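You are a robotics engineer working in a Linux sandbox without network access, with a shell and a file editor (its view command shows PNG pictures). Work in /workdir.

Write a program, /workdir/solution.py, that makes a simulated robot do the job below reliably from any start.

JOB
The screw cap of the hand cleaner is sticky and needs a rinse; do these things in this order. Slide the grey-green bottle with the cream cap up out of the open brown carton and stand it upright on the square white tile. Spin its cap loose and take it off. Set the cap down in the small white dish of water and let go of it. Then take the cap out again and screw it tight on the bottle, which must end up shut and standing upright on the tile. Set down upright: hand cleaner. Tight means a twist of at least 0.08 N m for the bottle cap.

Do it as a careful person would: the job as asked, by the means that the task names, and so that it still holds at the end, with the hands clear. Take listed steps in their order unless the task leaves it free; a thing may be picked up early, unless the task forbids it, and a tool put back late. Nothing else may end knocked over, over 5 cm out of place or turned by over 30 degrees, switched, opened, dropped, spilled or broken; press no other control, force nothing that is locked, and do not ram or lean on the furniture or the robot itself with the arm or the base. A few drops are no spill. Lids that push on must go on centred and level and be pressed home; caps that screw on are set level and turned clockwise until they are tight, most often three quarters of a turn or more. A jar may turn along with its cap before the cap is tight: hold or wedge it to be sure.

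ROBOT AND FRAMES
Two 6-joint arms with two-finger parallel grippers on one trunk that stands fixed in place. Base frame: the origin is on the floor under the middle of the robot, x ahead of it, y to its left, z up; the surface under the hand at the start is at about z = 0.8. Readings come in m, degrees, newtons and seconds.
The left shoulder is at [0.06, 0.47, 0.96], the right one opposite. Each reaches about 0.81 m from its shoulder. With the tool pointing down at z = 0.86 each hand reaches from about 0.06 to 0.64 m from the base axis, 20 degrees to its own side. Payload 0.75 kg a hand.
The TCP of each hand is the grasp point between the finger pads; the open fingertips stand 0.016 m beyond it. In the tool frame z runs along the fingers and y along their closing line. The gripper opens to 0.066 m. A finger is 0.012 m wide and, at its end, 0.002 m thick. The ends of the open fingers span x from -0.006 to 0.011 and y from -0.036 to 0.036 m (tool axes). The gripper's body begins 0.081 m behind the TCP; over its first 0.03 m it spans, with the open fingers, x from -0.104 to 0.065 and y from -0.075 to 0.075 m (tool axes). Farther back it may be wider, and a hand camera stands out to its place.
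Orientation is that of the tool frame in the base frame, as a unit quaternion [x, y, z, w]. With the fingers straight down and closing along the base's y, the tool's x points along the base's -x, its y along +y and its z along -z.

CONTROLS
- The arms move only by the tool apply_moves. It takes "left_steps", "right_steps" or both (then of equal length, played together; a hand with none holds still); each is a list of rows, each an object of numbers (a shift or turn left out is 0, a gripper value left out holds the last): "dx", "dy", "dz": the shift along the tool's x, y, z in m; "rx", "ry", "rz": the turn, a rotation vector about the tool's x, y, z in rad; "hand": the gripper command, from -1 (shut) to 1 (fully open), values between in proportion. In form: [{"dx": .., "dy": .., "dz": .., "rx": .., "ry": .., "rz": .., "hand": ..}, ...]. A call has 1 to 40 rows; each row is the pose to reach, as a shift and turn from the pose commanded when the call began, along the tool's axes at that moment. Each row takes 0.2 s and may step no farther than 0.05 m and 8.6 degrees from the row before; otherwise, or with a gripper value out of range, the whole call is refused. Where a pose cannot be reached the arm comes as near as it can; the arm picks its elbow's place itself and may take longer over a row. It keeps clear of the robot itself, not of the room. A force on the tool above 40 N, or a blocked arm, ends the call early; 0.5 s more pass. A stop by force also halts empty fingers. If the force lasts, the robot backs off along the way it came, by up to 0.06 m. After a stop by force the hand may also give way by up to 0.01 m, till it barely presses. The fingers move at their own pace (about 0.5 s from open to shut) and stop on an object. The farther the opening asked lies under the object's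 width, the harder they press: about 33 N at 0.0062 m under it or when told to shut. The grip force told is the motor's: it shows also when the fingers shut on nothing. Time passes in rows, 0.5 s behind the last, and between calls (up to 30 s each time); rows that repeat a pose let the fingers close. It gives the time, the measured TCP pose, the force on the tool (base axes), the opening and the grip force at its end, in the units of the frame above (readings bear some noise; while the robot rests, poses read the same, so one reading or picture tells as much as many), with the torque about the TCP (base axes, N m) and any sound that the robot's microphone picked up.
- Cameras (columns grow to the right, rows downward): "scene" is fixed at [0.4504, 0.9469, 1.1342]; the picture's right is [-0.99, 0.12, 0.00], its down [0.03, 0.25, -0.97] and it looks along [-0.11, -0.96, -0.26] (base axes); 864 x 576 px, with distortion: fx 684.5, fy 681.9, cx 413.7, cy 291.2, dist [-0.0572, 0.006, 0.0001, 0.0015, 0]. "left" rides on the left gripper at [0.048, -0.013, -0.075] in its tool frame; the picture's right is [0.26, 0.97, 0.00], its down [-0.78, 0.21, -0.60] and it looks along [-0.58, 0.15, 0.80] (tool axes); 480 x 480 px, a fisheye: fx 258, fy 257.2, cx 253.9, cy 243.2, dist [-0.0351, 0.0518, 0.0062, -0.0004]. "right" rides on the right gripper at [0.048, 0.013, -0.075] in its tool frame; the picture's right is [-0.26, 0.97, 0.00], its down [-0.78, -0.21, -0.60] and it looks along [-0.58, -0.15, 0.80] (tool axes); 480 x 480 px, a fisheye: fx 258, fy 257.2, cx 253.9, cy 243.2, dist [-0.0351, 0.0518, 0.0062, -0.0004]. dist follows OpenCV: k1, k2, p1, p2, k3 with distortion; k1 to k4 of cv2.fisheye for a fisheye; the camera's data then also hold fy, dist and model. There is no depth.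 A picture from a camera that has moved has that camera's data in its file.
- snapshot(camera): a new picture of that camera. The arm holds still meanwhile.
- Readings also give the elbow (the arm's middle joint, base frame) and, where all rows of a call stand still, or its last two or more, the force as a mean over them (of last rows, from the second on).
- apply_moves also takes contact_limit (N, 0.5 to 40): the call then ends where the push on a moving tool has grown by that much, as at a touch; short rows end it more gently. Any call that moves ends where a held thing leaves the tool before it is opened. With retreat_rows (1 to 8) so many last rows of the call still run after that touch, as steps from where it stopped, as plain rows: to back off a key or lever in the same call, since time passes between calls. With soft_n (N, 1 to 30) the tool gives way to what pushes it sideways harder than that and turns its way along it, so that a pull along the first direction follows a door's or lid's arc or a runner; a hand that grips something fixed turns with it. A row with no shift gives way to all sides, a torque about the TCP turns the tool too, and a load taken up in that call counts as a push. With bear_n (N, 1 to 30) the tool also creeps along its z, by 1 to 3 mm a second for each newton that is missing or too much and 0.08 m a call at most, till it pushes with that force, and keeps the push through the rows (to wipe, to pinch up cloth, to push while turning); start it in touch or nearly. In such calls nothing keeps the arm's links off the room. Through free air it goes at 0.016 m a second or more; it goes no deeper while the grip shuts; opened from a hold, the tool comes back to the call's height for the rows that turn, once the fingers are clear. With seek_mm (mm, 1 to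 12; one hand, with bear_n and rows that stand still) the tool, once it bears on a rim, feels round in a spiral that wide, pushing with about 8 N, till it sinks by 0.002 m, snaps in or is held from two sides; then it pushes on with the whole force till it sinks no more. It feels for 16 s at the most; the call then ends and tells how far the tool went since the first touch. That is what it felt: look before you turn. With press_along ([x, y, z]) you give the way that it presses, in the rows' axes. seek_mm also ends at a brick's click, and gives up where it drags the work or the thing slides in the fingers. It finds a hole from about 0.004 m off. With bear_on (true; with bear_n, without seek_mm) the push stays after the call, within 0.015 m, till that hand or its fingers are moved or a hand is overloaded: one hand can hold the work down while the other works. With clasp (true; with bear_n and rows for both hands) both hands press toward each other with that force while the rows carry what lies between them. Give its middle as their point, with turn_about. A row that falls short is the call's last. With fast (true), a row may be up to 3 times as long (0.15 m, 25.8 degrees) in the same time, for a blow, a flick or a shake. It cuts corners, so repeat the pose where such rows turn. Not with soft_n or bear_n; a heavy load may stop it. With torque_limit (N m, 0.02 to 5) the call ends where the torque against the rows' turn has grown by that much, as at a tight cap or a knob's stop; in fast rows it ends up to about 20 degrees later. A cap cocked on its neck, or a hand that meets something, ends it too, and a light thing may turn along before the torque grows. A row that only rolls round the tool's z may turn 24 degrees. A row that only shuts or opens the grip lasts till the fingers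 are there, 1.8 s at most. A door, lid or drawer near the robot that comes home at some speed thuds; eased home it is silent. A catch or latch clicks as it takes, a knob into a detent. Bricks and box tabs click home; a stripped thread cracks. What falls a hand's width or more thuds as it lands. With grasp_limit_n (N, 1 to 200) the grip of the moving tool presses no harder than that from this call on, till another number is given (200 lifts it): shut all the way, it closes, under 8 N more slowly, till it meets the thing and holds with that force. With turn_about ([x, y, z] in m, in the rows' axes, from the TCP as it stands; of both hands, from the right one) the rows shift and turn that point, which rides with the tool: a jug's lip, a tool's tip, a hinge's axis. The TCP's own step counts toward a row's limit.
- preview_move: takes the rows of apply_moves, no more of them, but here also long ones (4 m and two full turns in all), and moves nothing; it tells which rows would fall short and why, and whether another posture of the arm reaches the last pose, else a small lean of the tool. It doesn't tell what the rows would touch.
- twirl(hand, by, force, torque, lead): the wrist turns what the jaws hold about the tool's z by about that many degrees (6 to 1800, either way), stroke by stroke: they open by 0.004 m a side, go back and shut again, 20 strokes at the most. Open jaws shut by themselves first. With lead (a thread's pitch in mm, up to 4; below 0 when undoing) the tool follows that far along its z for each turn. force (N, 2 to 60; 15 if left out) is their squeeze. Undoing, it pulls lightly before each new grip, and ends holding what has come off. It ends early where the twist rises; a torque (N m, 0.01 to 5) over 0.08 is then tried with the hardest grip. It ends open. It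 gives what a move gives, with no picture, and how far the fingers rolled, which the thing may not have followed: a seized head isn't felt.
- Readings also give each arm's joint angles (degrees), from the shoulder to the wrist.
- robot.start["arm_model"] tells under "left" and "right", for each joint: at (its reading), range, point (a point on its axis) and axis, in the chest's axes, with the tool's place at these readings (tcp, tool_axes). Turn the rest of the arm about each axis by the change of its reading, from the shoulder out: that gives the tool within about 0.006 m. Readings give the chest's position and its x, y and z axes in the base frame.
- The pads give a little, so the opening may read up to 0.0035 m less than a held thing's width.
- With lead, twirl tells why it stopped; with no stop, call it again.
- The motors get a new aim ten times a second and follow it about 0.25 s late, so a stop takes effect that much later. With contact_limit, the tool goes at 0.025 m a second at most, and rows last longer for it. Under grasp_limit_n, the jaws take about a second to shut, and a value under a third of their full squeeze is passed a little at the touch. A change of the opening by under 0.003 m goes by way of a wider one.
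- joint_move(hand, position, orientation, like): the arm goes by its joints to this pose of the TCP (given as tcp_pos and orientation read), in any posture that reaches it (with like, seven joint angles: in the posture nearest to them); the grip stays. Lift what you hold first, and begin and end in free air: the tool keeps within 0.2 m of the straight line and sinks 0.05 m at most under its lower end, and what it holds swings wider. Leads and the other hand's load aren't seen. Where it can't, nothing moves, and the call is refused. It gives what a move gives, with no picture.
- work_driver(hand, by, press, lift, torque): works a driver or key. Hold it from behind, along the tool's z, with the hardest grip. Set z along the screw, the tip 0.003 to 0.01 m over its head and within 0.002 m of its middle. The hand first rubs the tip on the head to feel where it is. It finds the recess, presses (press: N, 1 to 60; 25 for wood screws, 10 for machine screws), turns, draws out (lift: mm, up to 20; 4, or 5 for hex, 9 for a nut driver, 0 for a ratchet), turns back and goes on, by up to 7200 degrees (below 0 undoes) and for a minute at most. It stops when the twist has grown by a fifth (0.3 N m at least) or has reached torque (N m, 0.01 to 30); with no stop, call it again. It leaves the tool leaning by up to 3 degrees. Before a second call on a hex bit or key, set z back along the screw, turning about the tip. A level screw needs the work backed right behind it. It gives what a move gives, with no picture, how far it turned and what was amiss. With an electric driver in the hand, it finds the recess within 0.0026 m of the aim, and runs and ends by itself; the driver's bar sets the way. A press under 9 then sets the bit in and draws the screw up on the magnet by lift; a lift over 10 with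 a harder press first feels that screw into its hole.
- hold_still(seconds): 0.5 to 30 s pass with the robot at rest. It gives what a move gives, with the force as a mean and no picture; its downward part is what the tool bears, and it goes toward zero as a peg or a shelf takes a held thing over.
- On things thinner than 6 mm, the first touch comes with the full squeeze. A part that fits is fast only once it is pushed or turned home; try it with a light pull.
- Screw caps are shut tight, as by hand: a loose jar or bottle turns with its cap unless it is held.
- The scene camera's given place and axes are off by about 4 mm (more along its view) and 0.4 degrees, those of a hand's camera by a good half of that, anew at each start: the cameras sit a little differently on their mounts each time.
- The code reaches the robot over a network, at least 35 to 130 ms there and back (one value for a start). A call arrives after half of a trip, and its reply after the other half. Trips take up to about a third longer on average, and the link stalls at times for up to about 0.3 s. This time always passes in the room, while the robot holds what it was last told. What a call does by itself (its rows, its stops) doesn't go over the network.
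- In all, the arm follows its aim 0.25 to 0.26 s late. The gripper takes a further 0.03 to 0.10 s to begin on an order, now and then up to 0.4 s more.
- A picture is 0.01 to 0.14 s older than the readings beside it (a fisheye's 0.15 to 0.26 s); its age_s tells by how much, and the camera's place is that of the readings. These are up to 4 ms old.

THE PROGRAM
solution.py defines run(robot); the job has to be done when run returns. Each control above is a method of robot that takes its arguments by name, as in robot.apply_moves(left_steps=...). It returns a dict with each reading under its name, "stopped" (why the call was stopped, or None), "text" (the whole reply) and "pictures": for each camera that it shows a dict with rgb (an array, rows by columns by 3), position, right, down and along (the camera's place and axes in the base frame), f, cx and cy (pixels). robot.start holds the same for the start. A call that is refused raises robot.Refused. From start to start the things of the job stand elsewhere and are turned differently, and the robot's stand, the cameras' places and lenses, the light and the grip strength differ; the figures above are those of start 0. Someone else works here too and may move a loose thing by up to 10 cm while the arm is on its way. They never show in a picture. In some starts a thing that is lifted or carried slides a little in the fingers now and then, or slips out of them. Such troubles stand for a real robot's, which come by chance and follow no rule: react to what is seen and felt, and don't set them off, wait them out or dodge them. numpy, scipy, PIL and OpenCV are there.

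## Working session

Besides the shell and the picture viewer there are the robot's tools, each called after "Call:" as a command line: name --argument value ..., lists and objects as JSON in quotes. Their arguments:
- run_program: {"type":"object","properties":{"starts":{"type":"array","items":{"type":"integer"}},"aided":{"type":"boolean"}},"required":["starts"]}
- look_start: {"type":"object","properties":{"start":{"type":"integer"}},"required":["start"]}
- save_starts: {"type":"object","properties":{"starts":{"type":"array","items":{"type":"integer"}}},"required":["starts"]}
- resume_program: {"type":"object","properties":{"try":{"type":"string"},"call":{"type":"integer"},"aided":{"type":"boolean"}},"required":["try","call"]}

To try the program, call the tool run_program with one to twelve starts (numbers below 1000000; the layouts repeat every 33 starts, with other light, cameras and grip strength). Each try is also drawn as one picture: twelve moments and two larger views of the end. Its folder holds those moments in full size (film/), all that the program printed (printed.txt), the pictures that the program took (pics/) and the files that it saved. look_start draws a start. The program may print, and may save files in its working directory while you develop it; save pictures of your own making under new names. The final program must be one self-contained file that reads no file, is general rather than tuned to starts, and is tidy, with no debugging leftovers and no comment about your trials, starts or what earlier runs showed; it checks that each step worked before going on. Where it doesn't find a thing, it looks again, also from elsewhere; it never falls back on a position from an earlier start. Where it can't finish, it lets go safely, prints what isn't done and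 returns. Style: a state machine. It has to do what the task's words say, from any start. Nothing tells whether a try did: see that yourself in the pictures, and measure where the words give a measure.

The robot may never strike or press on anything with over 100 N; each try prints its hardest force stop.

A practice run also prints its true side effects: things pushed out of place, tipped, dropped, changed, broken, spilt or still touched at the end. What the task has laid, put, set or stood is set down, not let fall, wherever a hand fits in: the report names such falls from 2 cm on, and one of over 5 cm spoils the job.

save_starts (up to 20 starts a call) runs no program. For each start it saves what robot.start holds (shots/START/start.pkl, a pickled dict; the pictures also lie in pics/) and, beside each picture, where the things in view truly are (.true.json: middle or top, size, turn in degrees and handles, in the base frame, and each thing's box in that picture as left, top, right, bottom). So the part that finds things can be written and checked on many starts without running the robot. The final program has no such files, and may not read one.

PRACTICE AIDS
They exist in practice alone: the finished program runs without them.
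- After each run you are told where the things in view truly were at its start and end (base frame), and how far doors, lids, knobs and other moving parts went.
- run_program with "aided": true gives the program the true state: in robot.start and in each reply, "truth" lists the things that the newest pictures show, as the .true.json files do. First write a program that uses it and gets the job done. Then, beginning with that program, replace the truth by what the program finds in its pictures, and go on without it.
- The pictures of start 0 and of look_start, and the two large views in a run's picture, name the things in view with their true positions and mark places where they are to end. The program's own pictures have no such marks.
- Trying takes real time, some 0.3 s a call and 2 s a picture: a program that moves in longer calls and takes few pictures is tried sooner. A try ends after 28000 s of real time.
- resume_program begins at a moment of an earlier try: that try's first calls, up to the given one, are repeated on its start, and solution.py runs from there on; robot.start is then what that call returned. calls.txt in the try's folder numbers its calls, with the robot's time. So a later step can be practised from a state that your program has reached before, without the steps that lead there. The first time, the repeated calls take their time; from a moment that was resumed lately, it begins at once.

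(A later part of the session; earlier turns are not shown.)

```bash
cd /workdir/dev; cat p3_job.py
```

```text
TABLE, TILE_TOP, CAP_HEIGHT, CAP_OVER_FOOT, CAP_OVER_DISH_FOOT = 0.8, 0.806, 0.937, 0.132, 0.0115
WORK_AREA = (0.28, -0.28), (0.7, 0.56)
SCENE = [("scene", None, 0, 0)]
POSTS = {"left": [("left", (0.33, 0.33, 1.15), -50, 28), ("left", (0.38, 0.3, 1.2), -70, 25)],
         "right": [("right", (0.28, -0.18, 1.15), 58, 35), ("right", (0.3, -0.1, 1.2), 62, 25)]}
LOOKOUTS = [("left", (0.36, 0.26, 1.1), -8, 18), ("left", (0.34, 0.14, 1.1), -25, 18), ("left", (0.33, 0.37, 1.06), 10, 12)]
SIDE_GRASP, TOP_GRASP = np.array([0.005, 0.0, 0.009]), np.array([0.0008, 0.0, 0.012])
OPEN, AJAR, NARROW, SHUT = 1.0, 0.15, -0.04, -1.0
LIFT, SWEEP, ON_TILE, PATIENCE = 0.105, 72, 0.046, 4
GRIPPER = np.array([(x, y, z) for xs, ys, zs in (((-0.027, 0, 0.027), (-0.05, 0.05), (-0.05,)),
                                                 ((-0.02, 0.02), (-0.075, -0.05, -0.025, 0.025, 0.05, 0.075), (-0.07, -0.095)),
                                                 ((0.04, 0.063), (-0.025, 0.0), (-0.07, -0.092)),
                                                 ((-0.06, -0.08, -0.1, -0.122), (-0.025, 0.025), (-0.09, -0.13)))
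                    for x in xs for y in ys for z in zs])


class Job:
    """The state machine: each state is a method that returns the next one."""

    def __init__(self, robot):
        self.link = Link(robot)
        self.arms = {side: Arm(self.link, side) for side in ("left", "right")}
        self.arm, self.level = self.arms["left"], np.eye(3)
        self.load, self.cap_state, self.setbacks = None, "tight", 0
        self.stood = self.rinsed = False

    # Seeing

    def view(self, arm=None):
        arm = arm or self.arm
        picture = Picture(self.link.snapshot(arm.side), arm.mount)
        for side in (1, -1):
            picture.hide((FINGER + [0, arm.read("width") / 2, 0]) * [1, side, 1] @ arm.rot.T + arm.pos)
        if self.load is CAP and arm is self.arm:
            picture.hide(CAP_HULL @ align(UP, arm.rot @ self.held_axis).T + self.carried)
        return picture

    def visit(self, side, place, heading, lean):
        arm = self.arms[side]
        if np.linalg.norm(arm.pos - place) > 0.02:
            arm.travel(np.array(place), tool_axes(heading, lean), step=0.03, grip=SHUT if self.load and arm is self.arm else OPEN)
        return arm

    def views(self, viewpoints):
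        for viewpoint in viewpoints:
            yield Picture(self.link.snapshot("scene")) if viewpoint in SCENE else self.view(self.visit(*viewpoint))

    def track(self, picture, shape, pos, rot, shift, tilt, least=0.35):
        """The pose of a thing that lies close to where it is expected."""
        pos, rot, score = locate(picture, shape, pos, rot, shift, tilt, draws=600 if np.max(shift) < 0.005 else 3000)
        DEV.see(self, picture, shape, pos, rot, score)  #dev
        require(score > least, "lost sight of what the hand works on")
        return pos, rot

    def scan(self, picture, shape, height, least, near=None):
        """The pose of a thing anywhere in the work area or round a place; None if it does not show."""
        low, high = WORK_AREA if near is None else (near[:2] - 0.12, near[:2] + 0.12)
        pos, rot, score = search(picture, shape, (*low, height), high)
        DEV.see(self, picture, shape, pos, rot, score, 'scan')  #dev
        return (pos, rot) if score > least else None

    def spot_bottle(self):
        found = self.scan(self.view(), BODY if self.cap_state == "off" else BOTTLE, CAP_HEIGHT, 0.52, self.bottle)
        require(found, "the bottle is not where it was")
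        self.bottle, self.level = found[0], align(UP, found[1][:, 2])

    def see_parts(self, shift=0.003, gap=None):
        """The cap's offset from its tight place on the bottle; with a gap, both are known to share an axis."""
        load, self.load = self.load, None
        picture, self.load = self.view(), load
        if gap is not None:
            self.bottle, rot = self.track(picture, capped(gap), self.bottle, self.level, shift, 1.5)
            self.level, self.cap = align(UP, rot[:, 2]), self.bottle + gap * rot[:, 2]
        self.cap, rot = self.track(picture, CAP, self.cap, self.level, 0.003, 0.3)
        picture.hide(CAP_HULL @ rot.T + self.cap)
        self.bottle, _ = self.track(picture, BODY, self.bottle, self.level, shift, 0.3)
        say('  gap', (self.cap - self.bottle) @ self.level * 1000)  #dev
        return (self.cap - self.bottle) @ self.level

    # Hand

    @property
    def up(self):
        return self.level[:, 2]

    @property
    def carried(self):
        return self.arm.pos + self.arm.rot @ self.held

    def in_hand(self, point):
        return self.arm.rot.T @ (point - self.arm.pos)

    def holding(self):
        return 0.018 < self.arm.read("width") < 0.028

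    def check_load(self):
        require(self.holding(), f"the {'cap' if self.load is CAP else 'bottle'} slipped out of the fingers")

    def take(self, load, centre, up):
        """Shuts the fingers and notes how the load lies in them and where it can be put back."""
        self.held, self.held_axis = self.in_hand(centre) * [1, 0, 1], up @ self.arm.rot
        self.arm.grip(SHUT)
        require(self.holding(), "the fingers missed the cap")
        self.load, self.rest = load, (self.arm.pos, self.arm.rot)

    def let_go(self, opening):
        self.arm.grip(opening)
        self.load = None

    def put_back(self):
        """Takes the load to where it last had support."""
        arm, (place, frame) = self.arm, self.rest
        if np.linalg.norm((arm.pos - place)[:2]) > 0.025:
            height = max(arm.pos[2], 1.0)
            arm.move(np.r_[arm.pos[:2], height], arm.rot)
            arm.travel(np.r_[place[:2], height], frame)
        arm.move(place, frame, step=0.008)

    def back_off(self):
        """Leaves the work along the fingers, then inward and up."""
        arm = self.arm
        if arm.pos[2] < 1.0:
            arm.move(arm.pos - 0.04 * arm.rot[:, 2], arm.rot, step=0.012)
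            inward = unit((arm.shoulder - arm.pos)[:2]) * np.clip(arm.distance(arm.pos) - 0.33, 0, 0.09)
            arm.move(np.r_[arm.pos[:2] + inward, max(arm.pos[2], 1.01)], arm.rot)

    def over(self, cap, roll=0.0):
        """The most upright tool frame that reaches a grasp from above at this place; if rolled, through a whole stroke."""
        for lean in range(40):
            frame = self.level @ tool_axes(self.arm.azimuth(cap) + roll, lean)
            if self.arm.stretch(cap - frame @ TOP_GRASP, frame) < (LOADED_REACH if roll else REACH):
                break
        return frame

    def beside(self, cap, goal):
        """A leaning tool frame that can carry the bottle to the goal, turned aside so that the wrist stays bent."""
        arm = self.arm
        for lean in range(40, 79):
            frames = [self.level @ tool_axes(arm.azimuth(place) + arm.sign * aside, lean) for place, aside in ((cap, 15), (goal, 25))]
            if max(arm.stretch(place + LIFT * self.up - frame @ SIDE_GRASP, frame)
                   for place, frame in zip((cap, goal), frames)) < LOADED_REACH - 0.01:
                break
        return frames[0]

    def cap_upright(self, place, roll):
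        """The tool frame, rolled so far from the arm's heading, in which the held cap is upright."""
        down = tool_axes(0, 0)
        return spin(self.arm.azimuth(place) + roll) @ align(down @ self.held_axis, UP) @ down

    def centre_on_cap(self, rise, roll):
        """Brings the open fingers round the cap on the bottle; gives how far it stands above its tight place."""
        for _ in range(5):
            frame = self.over(self.bottle + rise * UP, roll)
            self.arm.settle(self.cap - frame @ TOP_GRASP, frame, tries=3, swing=8, grip=AJAR)
            gap = self.see_parts(gap=np.clip((self.cap - self.bottle) @ self.up, 0, 0.007))[2]
            if np.linalg.norm((self.in_hand(self.cap) - TOP_GRASP) * [1, 0.7, 0.6]) < 0.0014:
                break
        return gap

    def stroke(self, way, push):
        """Grips the cap, presses the bottle onto the tile, twists and lets go."""
        arm = self.arm
        arm.anchor()
        start, frame = arm.pos, arm.rot
        centre = start + frame @ TOP_GRASP

        def at(degrees):
            swing = spin(way * degrees, self.up)
            return centre + swing @ (start - centre), swing @ frame

        arm.play([(*at(0), 0, push, SHUT)] * 3 + [(*at(0), share, push, SHUT) for share in (0.25, 0.5, 0.75, 1, 1, 1)])
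        require(self.holding(), "the fingers missed the cap")
        arm.play([(*at(min(a, SWEEP)), 1, push, SHUT) for a in range(8, SWEEP + 25, 8)])
        say('  twisted', push, way * float(arm.rot[:, 2] @ arm.read("ft_torque")), np.array(arm.read('wrist_force')), (arm.pos - start) * 1000, arm.read('width') * 1000)  #dev
        arm.play([(*at(SWEEP), share, push, SHUT) for share in (0.66, 0.33, 0)] + [(*at(SWEEP), 0, push, AJAR)] * 3)

    def inset(self):
        """The place on the tile, from its middle, that brings a far bottle nearer to the twisting arm."""
        left = self.arms["left"]
        wish = unit((left.shoulder - self.tile) * [1, 1, 0]) * max(left.distance(self.tile) - 0.51, 0) * (not self.rinsed)
        return self.tile_rot @ np.clip(wish @ self.tile_rot, -0.027, 0.027) * [1, 1, 0]

    def miss(self):
        """How far the hovering bottle is from over its place on the tile, as the idle hand or the scene camera sees it."""
        for picture in self.views(POSTS["right" if self.arm.side == "left" else "left"][:1] + SCENE):
            found = self.scan(picture, TILE, TILE_TOP, 0.58, self.tile)
            if found:
                self.tile, self.tile_rot = found
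                level = align(UP, self.tile_rot[:, 2])
                centre, _, score = locate(picture, WHOLE_BODY, self.carried + (self.tile[2] - TILE_TOP) * UP, level, 0.02, 2)
                DEV.see(self, picture, WHOLE_BODY, centre, _, score)  #dev
                if score > 0.6:
                    return (self.tile + self.inset() - centre) @ level * [1, 1, 0]
                break
        return (self.tile + self.inset() - self.carried) * [1, 1, 0]

    # States

    def prepare(self):
        for side, arm in self.arms.items():
            if not arm.calibrate(self.link.robot.start["pictures"][side]):
                self.visit(*POSTS[side][0]).calibrate(self.link.snapshot(side))
        return self.survey

    def survey(self):
        """With both hands drawn back, sees where the bottle stands and picks the step that is due."""
        near, far = (POSTS[side] for side in (("left", "right") if self.stood else ("right", "left")))
        self.visit(*POSTS["right"][0]), self.visit(*POSTS["left"][0])
        for picture in self.views([near[0], far[0], *SCENE, near[1], far[1]]):
            bottle = self.scan(picture, BODY if self.cap_state == "off" else BOTTLE, CAP_HEIGHT, 0.55)
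            if bottle:
                picture.hide(BOTTLE_HULL @ bottle[1].T + bottle[0])
                tile = self.scan(picture, TILE, TILE_TOP, 0.6)
                if tile:
                    break
        else:
            raise Trouble("cannot find the bottle and the tile")
        self.visit(*POSTS["right"][0]), self.visit(*POSTS["left"][0])
        (self.tile, self.tile_rot), self.bottle, self.level = tile, np.r_[bottle[0][:2], CAP_HEIGHT], np.eye(3)
        eye, foot = ((point - self.tile) @ self.tile_rot for point in (picture.eye, bottle[0] - CAP_OVER_FOOT * self.tile_rot[:, 2]))
        self.off_tile = np.abs(eye + (foot - eye) * eye[2] / (eye[2] - foot[2]))[:2].max()
        say('  off tile', self.off_tile * 1000, 'true', DEV.off_tile())  #dev
        self.stood = self.off_tile < ON_TILE or self.cap_state != "tight"
        if not self.stood:
            self.arm = min(self.arms.values(), key=lambda arm: max(arm.distance(self.bottle), arm.distance(self.tile)))
            return self.pick_bottle
        self.arm = self.arms["left"]
        return None if self.rinsed and self.cap_state == "tight" else self.face_bottle

    def pick_bottle(self):
        arm = self.arm
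        for back, rise, shift, tilt in [(0.15, 0.03, 0, 0), (0.06, 0.005, 0.008, 2), (0.015, 0, 0.005, 1)] + [(0, 0, 0.004, 1)] * 4:
            frame = self.beside(self.bottle, np.r_[(self.tile + self.inset())[:2], self.bottle[2]])
            goal = self.bottle - frame @ (SIDE_GRASP + [0, 0, back]) + rise * UP
            arm.travel(goal, frame, grip=OPEN)
            arm.settle(goal, frame, tries=1 if back else 3)
            if not shift:
                self.spot_bottle()
                continue
            self.bottle, rot = self.track(self.view(), BOTTLE, self.bottle, self.level, shift, tilt, 0.52)
            self.level = align(UP, rot[:, 2])
            if not back and np.linalg.norm((self.in_hand(self.bottle) - SIDE_GRASP) * [1, 0.5, 0.7]) < 0.002:
                break
        self.take(BOTTLE, self.bottle, self.up)
        return self.lift_bottle

    def lift_bottle(self):
        arm, (start, frame) = self.arm, self.rest
        self.lift = LIFT if self.off_tile > 0.09 else 0.03
        inward = unit((arm.shoulder - start) * [1, 1, 0]) * np.clip(arm.stretch(start + self.lift * self.up, frame) - LOADED_REACH, 0, 0.014)
        for share in (0.33, 1):
            arm.move(start + share * (self.lift * self.up + inward), frame, step=0.012)
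            say('  lift', arm.read('width') * 1000, (arm.pos - start) * 1000, arm.stretch(arm.pos, arm.rot) * 1000)  #dev
            self.check_load()
        centre, rot = self.track(self.view(), BOTTLE, self.carried, self.level, 0.004, 2, 0.5)
        self.held, self.held_axis = self.in_hand(centre), rot[:, 2] @ arm.rot
        require((centre - self.bottle) @ self.up > self.lift - 0.015, "the bottle did not come up")
        return self.stand_bottle

    def stand_bottle(self):
        arm = self.arm
        spot = np.r_[(self.tile + self.inset())[:2], self.bottle[2] + 0.002]
        upright = align(arm.rot @ self.held_axis, self.up) @ arm.rot
        frame = spin(arm.azimuth(spot) + arm.sign * 25 - arm.heading(upright)) @ upright
        for rise in (self.lift, 0.03, 0.03, 0.03):
            arm.move(spot - frame @ self.held + rise * UP, frame, step=0.015)
            self.check_load()
            self.rest, miss = (spot - frame @ self.held, frame), self.miss()
            say('  miss', miss * 1000, 'true', 'tile' in DEV.T and (np.subtract(DEV.T['tile']['centre'], DEV.T['bottle']['centre']) + self.inset()) * 1000, 'stretch', arm.stretch(arm.pos, arm.rot) * 1000)  #dev
            spot[:2] = (self.carried + miss)[:2]
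            if rise < 0.04 and np.linalg.norm(miss) < 0.012:
                break
        for rise in (0.012, 0.003, -0.003, -0.009, -0.015, -0.021):
            before = arm.pos[2]
            arm.move(spot - frame @ self.held + rise * UP, frame, step=0.008)
            say('  down', rise * 1000, (self.carried - spot) * 1000, np.array(arm.read('wrist_force')))  #dev
            self.check_load()
            if rise < 0 and before - arm.pos[2] < 0.003:
                break
        self.let_go(OPEN)
        self.stood = True
        self.back_off()
        return self.survey

    def face_bottle(self):
        arm = self.arm
        for rise, shift, tilt in [(0.08, 0, 0), (0.04, 0.006, 2)] + [(0.015, 0.004, 1)] * (not self.load):
            frame = self.over(self.bottle + rise * self.up)
            goal = self.bottle + rise * self.up - frame @ TOP_GRASP
            arm.travel(goal, frame)
            arm.settle(goal, frame, tries=1)
            if not shift:
                self.spot_bottle()
                continue
            self.bottle, rot = self.track(self.view(), BODY if self.cap_state == "off" else BOTTLE, self.bottle, self.level, shift, tilt, 0.5)
            self.level = align(UP, rot[:, 2])
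        self.cap = self.bottle + 0.002 * (self.cap_state == "loose") * self.up
        if self.cap_state == "off":
            return self.seat_cap if self.load and self.rinsed else self.find_dish
        return self.tighten if self.rinsed else self.unscrew

    def unscrew(self):
        """While the cap stays down, the bottle turns along with it, and each stroke presses harder."""
        push, free = 9, 0
        for _ in range(16):
            gap = self.centre_on_cap(0.004, -SWEEP / 2)
            if self.cap_state == "tight":
                self.cap_state, self.tight_gap = "loose", np.clip(gap, -0.0005, 0.0005)
            push = min(push + 2, 19) if gap - self.tight_gap < 0.0009 else 4
            self.stroke(1, push)
            free += gap - self.tight_gap > 0.0023
            if free == 2:
                return self.lift_cap
        raise Trouble("the cap does not come loose")

    def lift_cap(self):
        arm = self.arm
        self.centre_on_cap(0.016, 0)
        self.take(BOTTLE, self.cap, self.up)
        arm.move(arm.pos + 0.012 * self.up, arm.rot, step=0.005)
        require(self.holding(), "the cap slipped out of the fingers")
        self.cap = self.carried
        require(self.see_parts(0.006)[2] > 0.007, "the cap did not come off")
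        self.load, self.cap_state, self.held = CAP, "off", self.in_hand(self.cap)
        frame = self.over(self.bottle + 0.05 * UP)
        arm.move(self.bottle + 0.05 * UP - frame @ self.held, frame)
        return self.seat_cap if self.rinsed else self.find_dish

    def find_dish(self):
        arm = self.arm
        self.dish_place = next(filter(None, (self.scan(picture, DISH, TABLE, 0.7) for picture in self.views(LOOKOUTS + SCENE))), None)
        require(self.dish_place, "cannot find the dish")
        self.dish = self.dish_place[0]
        outward = unit((self.dish - arm.shoulder) * [1, 1, 0])
        arm.travel(np.r_[(self.dish - 0.09 * outward)[:2], 1.0], arm.frame(self.dish, 30))
        picture = self.view()
        found = self.scan(picture, DISH, TABLE, 0.65, self.dish)
        require(found, "the dish is not where it was")
        self.dish, rot = found
        walls = picture.ground(picture.cabinet(), self.dish, rot[:, 2]) - self.dish
        walls = walls[np.abs(np.linalg.norm(walls, axis=1) - 0.14) < 0.1, :2]
        swing = spin(arm.azimuth(self.dish) - arm.azimuth(self.bottle))
        self.dish_level = swing @ self.level @ swing.T
        self.porch = np.r_[(self.dish - 0.09 * outward)[:2], 1.0]

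        def frame(roll, tip):
            return spin(tip, np.cross(outward, UP)) @ self.cap_upright(self.dish, roll)

        def room(roll, tip):
            body = (GRIPPER - self.held) @ frame(roll, tip).T
            to_bottle = np.linalg.norm(body[:, :2] + (self.dish - self.bottle)[:2], axis=1).min() - 0.035
            to_walls = np.linalg.norm(body[:, None, :2] - walls, axis=2).min(initial=1)
            to_reach = 0.03 + 2 * (REACH - arm.stretch(self.dish + 0.085 * UP, frame(roll, tip)))
            slant = angle_between(-frame(roll, tip)[:, 2], UP)
            return min(0.03, to_bottle, to_walls, to_reach) - 2e-5 * abs(roll) - 3e-4 * tip - 1e-3 * max(slant - 12, 0)

        choice = max(((roll, tip) for roll in range(-160, 161, 5) for tip in (0, 4, 8, 12)), key=lambda option: room(*option))
        self.dish_frame = self.dish_level @ frame(*choice)
        say('  room', choice, room(*choice) * 1000, len(walls), len(walls) and walls[np.linalg.norm(walls, axis=1).argmin()] * 1000, 'slant', angle_between(-self.dish_frame[:, 2], UP))  #dev
        arm.travel(self.porch, self.dish_frame)
        return self.dip_cap

    def dip_cap(self):
        arm, frame, up = self.arm, self.dish_frame, self.dish_level[:, 2]
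        depth = (CAP_OVER_DISH_FOOT + 0.011 * np.radians(angle_between(frame @ self.held_axis, up))) * up
        aside = 0.012 * (frame[:, 2] - (frame[:, 2] @ up) * up)
        for rise, shift, least in ((0.075, 0.012, 0.55), (0.035, 0.005, 0.45), (0.01, 0.004, 0.35)):
            goal = self.dish + depth + aside + rise * up - frame @ self.held
            arm.move(goal, frame, step=0.012)
            arm.settle(goal, frame, tol=0.0015, tries=2)
            self.check_load()
            self.dish, _ = self.track(self.view(), DISH, self.dish, self.dish_level, shift, 0.7, least)
        self.rest = self.dish + depth + aside - 0.001 * up - frame @ self.held, frame
        arm.move(*self.rest, step=0.004)
        self.cap = self.carried - ((self.carried - self.dish) @ up - CAP_OVER_DISH_FOOT) * up
        say('  dipped', (self.carried - self.dish) * 1000, np.array(arm.read('wrist_force')), arm.read('width') * 1000)  #dev
        self.let_go(NARROW)
        arm.move(arm.pos + 0.04 * up, frame, step=0.008)
        return self.fetch_cap

    def fetch_cap(self):
        arm, frame, up = self.arm, self.dish_frame, self.dish_level[:, 2]
        for rise in (None, 0.015, 0, 0, 0):
            if rise is not None:
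                arm.settle(self.cap + rise * up - frame @ TOP_GRASP, frame, tries=3)
            self.cap, _ = self.track(self.view(), CAP_TOP, self.cap, self.dish_level, np.array([0.004, 0.004, 0.0004]), 0.3)
            self.rinsed = True
            if rise == 0 and np.linalg.norm((self.in_hand(self.cap) - TOP_GRASP) * [1, 0.5, 0.6]) < 0.0014:
                break
        self.take(CAP, self.cap, unit(up - (up @ arm.rot[:, 1]) * arm.rot[:, 1]))
        arm.move(arm.pos + 0.075 * up, frame, step=0.008)
        self.check_load()
        arm.move(self.porch, frame, step=0.012)
        self.check_load()
        return self.face_bottle

    def seat_cap(self):
        arm = self.arm
        frames = [self.level @ self.cap_upright(self.bottle, roll) for roll in (0, 50, -50, 100, -100, 150, -150)]
        frame = min(frames, key=lambda frame: max(arm.stretch(self.bottle + 0.028 * UP, frame), REACH))
        high = align(frame[:, 2], self.over(self.bottle + 0.045 * UP)[:, 2]) @ frame
        arm.travel(self.bottle + 0.045 * UP - high @ self.held, high)
        say('  slant', angle_between(-frame[:, 2], UP), 'stretch', arm.stretch(self.bottle + 0.028 * UP, frame) * 1000)  #dev
        for rise, shift in [(0.026, 0.008), (0.018, 0.005)] + [(0.015, 0.003)] * 8:
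            arm.settle(self.bottle + rise * self.up - frame @ self.held, frame, tol=0.0006, tries=3)
            self.check_load()
            self.cap = self.carried
            gap = self.see_parts(shift)
            self.held = self.in_hand(self.cap)
            if rise < 0.016 and np.hypot(*gap[:2]) < 0.0009:
                break
        arm.move(arm.pos + (0.002 - gap[2]) * self.up, arm.rot, step=0.003)
        self.cap = self.carried
        gap = self.see_parts()
        require(gap[2] < 0.0045 and np.hypot(*gap[:2]) < 0.003, "the cap did not go onto the neck")
        self.let_go(AJAR)
        self.cap_state = "loose"
        return self.tighten

    def tighten(self):
        """Turns the cap home, then on, pressing harder than it took to undo it, until it sinks no more."""
        gaps, hard = [], 0
        for _ in range(14):
            gaps.append(self.centre_on_cap(0.004, SWEEP / 2) - self.tight_gap)
            if gaps[-1] > 0.0045:
                return self.lift_cap
            if hard >= 2 and gaps[-1] < 0.0008 and gaps[-3] - gaps[-1] < 0.0005:
                self.cap_state = "tight"
                self.let_go(OPEN)
                self.back_off()
                return self.survey
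            hard += gaps[-1] < 0.0012
            self.stroke(-1, min(12 + 2 * hard, 18) if gaps[-1] < 0.0012 else 5)
        raise Trouble("the cap does not get tight")

    def recover(self):
        """Frees the hand, unless it has the cap, and starts over from a fresh look."""
        for arm in self.arms.values():
            arm.lag[:] = 0
        if self.load is BOTTLE and self.holding():
            self.put_back()
        if self.load is not CAP or not self.holding():
            self.let_go(NARROW if self.arm.pos[2] < 0.9 else OPEN)
        self.back_off()
        return self.survey

    def give_up(self):
        if self.load and self.holding():
            self.put_back()
        self.let_go(NARROW if self.arm.pos[2] < 0.9 else OPEN)
        self.back_off()

    def setback(self, trouble):
        self.setbacks += 1
        print(f"Setback: {trouble}.")
        say('SETBACK', trouble, traceback.format_exc() if not isinstance(trouble, Trouble) else ''); self.link.snapshot('scene'); self.link.snapshot(self.arm.side); say(DEV.state())  #dev
        if self.cap_state == 'off' and not self.holding(): return None  #dev
        return self.recover if self.setbacks <= PATIENCE else self.give_up if self.setbacks <= PATIENCE + 2 else None

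    def report(self):
        steps = {"standing the bottle on the tile": self.stood, "rinsing the cap": self.rinsed,
                 "shutting the bottle": self.cap_state == "tight"}
        missing = [step for step, done in steps.items() if not done]
        print("Not done: " + ", ".join(missing) + "." if missing else "The cap is rinsed and tight, and the bottle stands on the tile.")


def run(robot):
    job = Job(robot)
    DEV.truth(robot.start)  #dev
    state = job.prepare
    while state:
        try:
            say('==', state.__name__, job.arm.side, job.link.reading['time'])  #dev
            state = state()
        except (Trouble, robot.Refused, ValueError) as trouble:
            state = job.setback(trouble)
        except Exception: say(traceback.format_exc()); print(traceback.format_exc()); state = None  #dev
    job.report()
    DEV.save()  #dev
```

```bash
cd /workdir/dev; cat sm.sh st.sh rv.py calls.py; for s in 1 13 21; do echo "--- $s"; ./st.sh 017_start$s; done
```

```text
#!/bin/bash
# compact summary of runs
for d in /workdir/runs/$1*; do echo -n "$(basename $d): "; grep -E '^\[[0-9]+\] (==|SETBACK|  off tile|  room|  !!MOVED)' $d/out.txt | sed -E 's/^\[([0-9]+)\] == ([a-z_]+) (.)[a-z]+ .*/\2@\1/; s/^\[([0-9]+)\] SETBACK (.*)/**\2@\1**/; s/^\[[0-9]+\]   off tile ([0-9]+).* true (.*)/(\1:\2)/; s/^\[[0-9]+\]   room (\([^)]*\)) (-?[0-9]+).*/room\1\2/; s/^\[[0-9]+\]   !!MOVED/MOVED/; s/prepare@0//; s/_bottle/B/; s/_cap/C/; s/ +/ /g' | tr '\n' ' '; echo; done
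#!/bin/bash
# strokes of a run: gap before, push, twist, force, truth after
grep -E '== (unscrew|tighten|lift_cap)|gap|twisted|SETBACK|see BODY' /workdir/runs/$1/out.txt | awk '/see BODY/{match($0,/B\[.*/); t=substr($0,RSTART); next} /gap/{g=$NF; next} /twisted/{print $0, "gap", g, t; next} {print}' | sed -E 's/ +/ /g; s/twisted //; s/\[([0-9]+) ([0-9]+) 871\]/\1,\2/; s/ C\[[^]]*\]//; s/ t0//g'
import sys,os
from util import *
src=''.join(open(f'/workdir/dev/{f}').read() for f in ('p0_head.py','p1_vision.py')); exec(src)
def load(run,i):
    D=f'/workdir/runs/{run}'; snaps=[int(l.split()[0]) for l in open(D+'/calls.txt') if 'snapshot' in l]
    f=[f for f in sorted(glob.glob(D+'/pics/*.png'),key=lambda f:int(os.path.basename(f).split('_')[0])) if '/000_' not in f][snaps.index(i)]; d=json.load(open(f[:-3]+'json')); d['rgb']=cv2.imread(f)[:,:,::-1].copy(); return d
def draw(pic,items,label='',zoom=1.3,W=480):
    uv=[pic.project(sh.outline((pic.eye-p)@R)[0]@R.T+p) for sh,p,R in items]
    if uv and zoom: a=np.vstack(uv); c=(a.min(0)+a.max(0))/2; size=int(max(np.ptp(a,axis=0).max()*zoom,140))
    else: c=np.array(pic.free.shape[::-1])/2; size=pic.free.shape[1]
    S=W/size; M=np.array([[S,0,W/2-S*c[0]],[0,S,W/2-S*c[1]]]); rgb=pic.data['rgb'].copy(); rgb[...,2]=np.where(pic.free==0,np.minimum(255,rgb[...,2].astype(int)+30),rgb[...,2])
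    im=cv2.warpAffine(rgb,M,(W,W),flags=cv2.INTER_CUBIC)
    for u,col in zip(uv,[(255,0,0),(0,255,255),(255,0,255),(0,0,255)]):
        for q in u@M[:,:2].T+M[:,2]: cv2.circle(im,(int(round(q[0])),int(round(q[1]))),1,col,-1)
    cv2.putText(im,label,(5,20),0,0.6,(0,255,0),2); return im
def restore(run,n,fits):
    pic=Picture(load(run,n)); F=[f for f in fits if f[0]==n]
    if F: pic.eye=F[0][2]; pic.free=np.unpackbits(F[0][4]).reshape(pic.free.shape)
    return pic,F
if __name__=='__main__':
    ims=[]
    for a in sys.argv[1:]:
        if '_' in a: run=a; log,fits=pickle.load(open(f'/workdir/runs/{run}/log.pkl','rb')); continue
        n=int(a.rstrip('w')); pic,F=restore(run,n,fits)
        ims.append(draw(pic,[(globals()[f[1]],f[5],f[6]) for f in F if f[1]],f'{n} '+' '.join(f'{f[7]:.2f}' for f in F),0 if a[-1]=='w' else 1.3))
    grid(ims,4,'/workdir/v/a.jpg')
import pickle,json,glob,sys,numpy as np
exec(''.join(open(f'/workdir/dev/{f}').read() for f in ('p0_head.py','p1_vision.py','p2_arm.py')).replace('DEV.','#'))
np.set_printoptions(suppress=True,precision=1,linewidth=220)
class R: pass
r=R(); r.start=pickle.load(open(f'/workdir/shots/0/start.pkl','rb')); L=Link(r); arm=Arm(L,'left')
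log=pickle.load(open(f'/workdir/runs/{sys.argv[1]}/log.pkl','rb'))[0]
for n,name,rd in log:
    if int(sys.argv[2])<=n<=int(sys.argv[3]):
        if 'left_tcp_pos' in rd:
            L.reading=rd; print(n,f"t{rd['time']:.1f}",arm.pos*1000,f'str {arm.stretch(arm.pos,arm.rot):.3f} F',np.array(rd['left_wrist_force']).round(),'q',arm.joints,f"w{rd['left_width']*1000:.1f}",(rd['stopped'] or '')[:60])
        else: print(n,name,{k:(np.array(t['centre'])*1000).round().astype(int).tolist()+[t['tilt']] for k,t in rd['truth'].items() if k in sys.argv[4:]})
--- 1
[41] == unscrew left 82.5
[46] 11 0.1 [ 2.5 -3.1 22.1] [0.8 1.5 0.3] 23.6 gap -0.3] B417,113 y76 y76
[53] 13 0.06 [ 11.2 -11.2 27.1] [ 1.9 1.4 -0.1] 23.8 gap 0.3] B417,114 y76 y148
[60] 4 0.02 [-6.2 5.7 8.4] [1.1 1.7 0.1] 23.6 gap 1.1] B418,114 y77 y-140
[67] 4 0.05 [ 1.6 0. 13.4] [ 1.2 0.3 -0.3] 23.4 gap 1.5] B418,115 y77 y-68
[74] 4 0.06 [ 1. -0.3 14.8] [0.8 1.5 0.5] 23.8 gap 2.2] B419,114 y78 y6
[80] 4 0.05 [ 3.3 -3.3 14.7] [ 0.2 0. -0.4] 23.2 gap 2.7] B419,115 y78 y77
[81] == lift_cap left 162.5
[141] == tighten left 252.0
[151] 5 0.07 [ 10.2 -10.4 17.4] [ 0.4 -1.6 -1. ] 23.2 gap 2.6] B420,115 y78 y153
[157] 5 0.06 [-11.2 11.7 5.1] [-0.8 1.1 -0.6] 23.8 gap ] B421,115 y79 y83
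[164] 5 0.07 [-6.3 5.7 10.7] [-0.5 -1.2 -0.6] 23.2 gap 1.4] B420,116 y77 y11
[171] 14 0.0 [ 4.6 -5.1 23. ] [-1.8 -1.2 -1.7] 23.8 gap 0.9] B420,115 y77 y-61
[182] 16 0.15 [ 6.3 -6.9 24.8] [-0.6 -0.5 -2.8] 23.8 gap 0.2] B420,116 y77 y-134
[187] 18 0.28 [-8.5 7.4 21.7] [-0.3 2.1 -1.8] 23.6 gap -0.4] B420,116 y76 y159
[204] 18 0.25 [-4.8 4.5 19.9] [-1.8 1.7 -3.8] 23.2 gap -0.4] B421,120 y15 y89
--- 13
[46] == unscrew left 87.8
[54] 11 -0.08 [-9.9 11.9 11.4] [-4.3 -2.1 -1.8] 23.5 gap ] B490,69 y71 y71
[60] 13 -0.06 [-9.2 12.3 13. ] [-3.6 -0.6 -1.9] 23.9 gap 0.9] B492,70 y77 y144
[70] 4 -0.05 [-13.5 14.2 3.1] [-4.5 -3.5 -1.8] 23.3 gap 1.5] B492,72 y79 y-144
[75] 4 -0.09 [-14.4 14.4 3.1] [-5.4 -4.5 -1.8] 23.7 gap 1.9] B493,72 y79 y-73
[86] 4 -0.07 [-10.9 13.7 2.8] [-4.5 -2.4 -1.9] 23.5 gap 2.6] B493,72 y82 y1
[93] 4 -0.03 [-13.4 14.3 2.9] [-5. -2.8 -2.8] 23.5 gap 3.2] B494,74 y85 y72
[94] == lift_cap left 178.1
[149] == tighten left 261.3
[159] 5 -0.11 [-12.6 8.7 7.9] [2.6 3.4 1. ] 23.3 gap 2.9] B495,75 y86 y147
[172] 5 0.04 [-7.3 4.9 8.1] [2.4 3.7 1.2] 23.7 gap 2.3] B492,74 y83 y76
[182] 5 -0.14 [-10.7 8. 8. ] [2.6 3.3 0.9] 23.5 gap 1.7] B491,75 y82 y3
[191] 14 -0.1 [-13.3 8. 13.3] [-0.2 5.2 0.6] 23.5 gap 1.2] B491,76 y82 y-67
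[200] SETBACK the arm was stopped 
[216] == tighten left 374.2
[223] 14 0.1 [-12.1 8. 19.4] [-0.7 6.5 -1.7] 23.1 gap 0.2] B488,79 y81 y-179
[232] 16 0.05 [-17.4 15.2 16.9] [ 3.1 9.8 -3.2] 23.9 gap -0.] B485,83 y57 y118
--- 21
[433] == unscrew left 737.3
[439] 11 0.04 [-11.9 14.5 12.7] [-5.3 -0.7 1.5] 23.5 gap 0.2] B549,135 y142 y142
[452] 13 0.03 [-14.5 12.5 16.2] [-5.8 -1.7 -0.1] 24.1 gap 0.3] B547,140 y-164 y-158
[463] 15 0.05 [-18.7 17.2 16. ] [-5.7 1. -1.5] 23.8 gap 0.1] B540,142 y-97 y-92
[474] SETBACK the arm was stopped 
[490] == unscrew left 832.8
[499] 11 -0.04 [-12.9 11.5 11.2] [-1.5 -2.3 2.7] 23.8 gap 0.7] B532,148 y-69 y-7
[509] 4 0.03 [-15.6 14.6 4.1] [-0.9 0.3 2.8] 24.1 gap 1.5] B530,148 y-69 y65
[519] 4 -0.01 [-0.3 1.6 12.6] [-0.2 -1.7 2.9] 23.5 gap 1.8] B528,151 y-63 y137
[528] 4 0.01 [-7.2 7.4 7.1] [-1.1 -1.7 3. ] 24.1 gap 2.6] B527,151 y-62 y-153
[534] 4 -0.04 [-15.6 14.5 3.6] [ 0.1 -2.5 3.1] 23.5 gap 3.2] B526,151 y-62 y-80
[535] == lift_cap left 911.0
[603] == tighten left 1001.9
[617] 5 -0.03 [-19.7 9.8 1. ] [-0.7 3.4 -3.1] 23.5 gap 3.3] B529,151 y-62 y-10
[626] 5 -0.01 [-20. 10.1 1.7] [ 0.2 4.2 -4.3] 24.1 gap 2.6] B526,153 y-66 y-82
[640] 5 0.01 [-4.9 1.9 7.6] [ 0.5 4.1 -3.7] 23.5 gap 2.5] B525,154 y-68 y-154
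[647] 5 -0.01 [ 1.2 -2.5 10.7] [-1.3 2.2 -3.4] 24.1 gap ] B525,155 y-68 y133
[662] 14 0.04 [-19.3 12.6 12.1] [ 0. 10.9 -6.4] 23.5 gap 1.2] B523,155 y-72 y60
[671] 16 0.07 [-20. 12.3 15.2] [-1.5 9.6 -6.7] 23.5 gap ] B521,160 y-117 y-3
```

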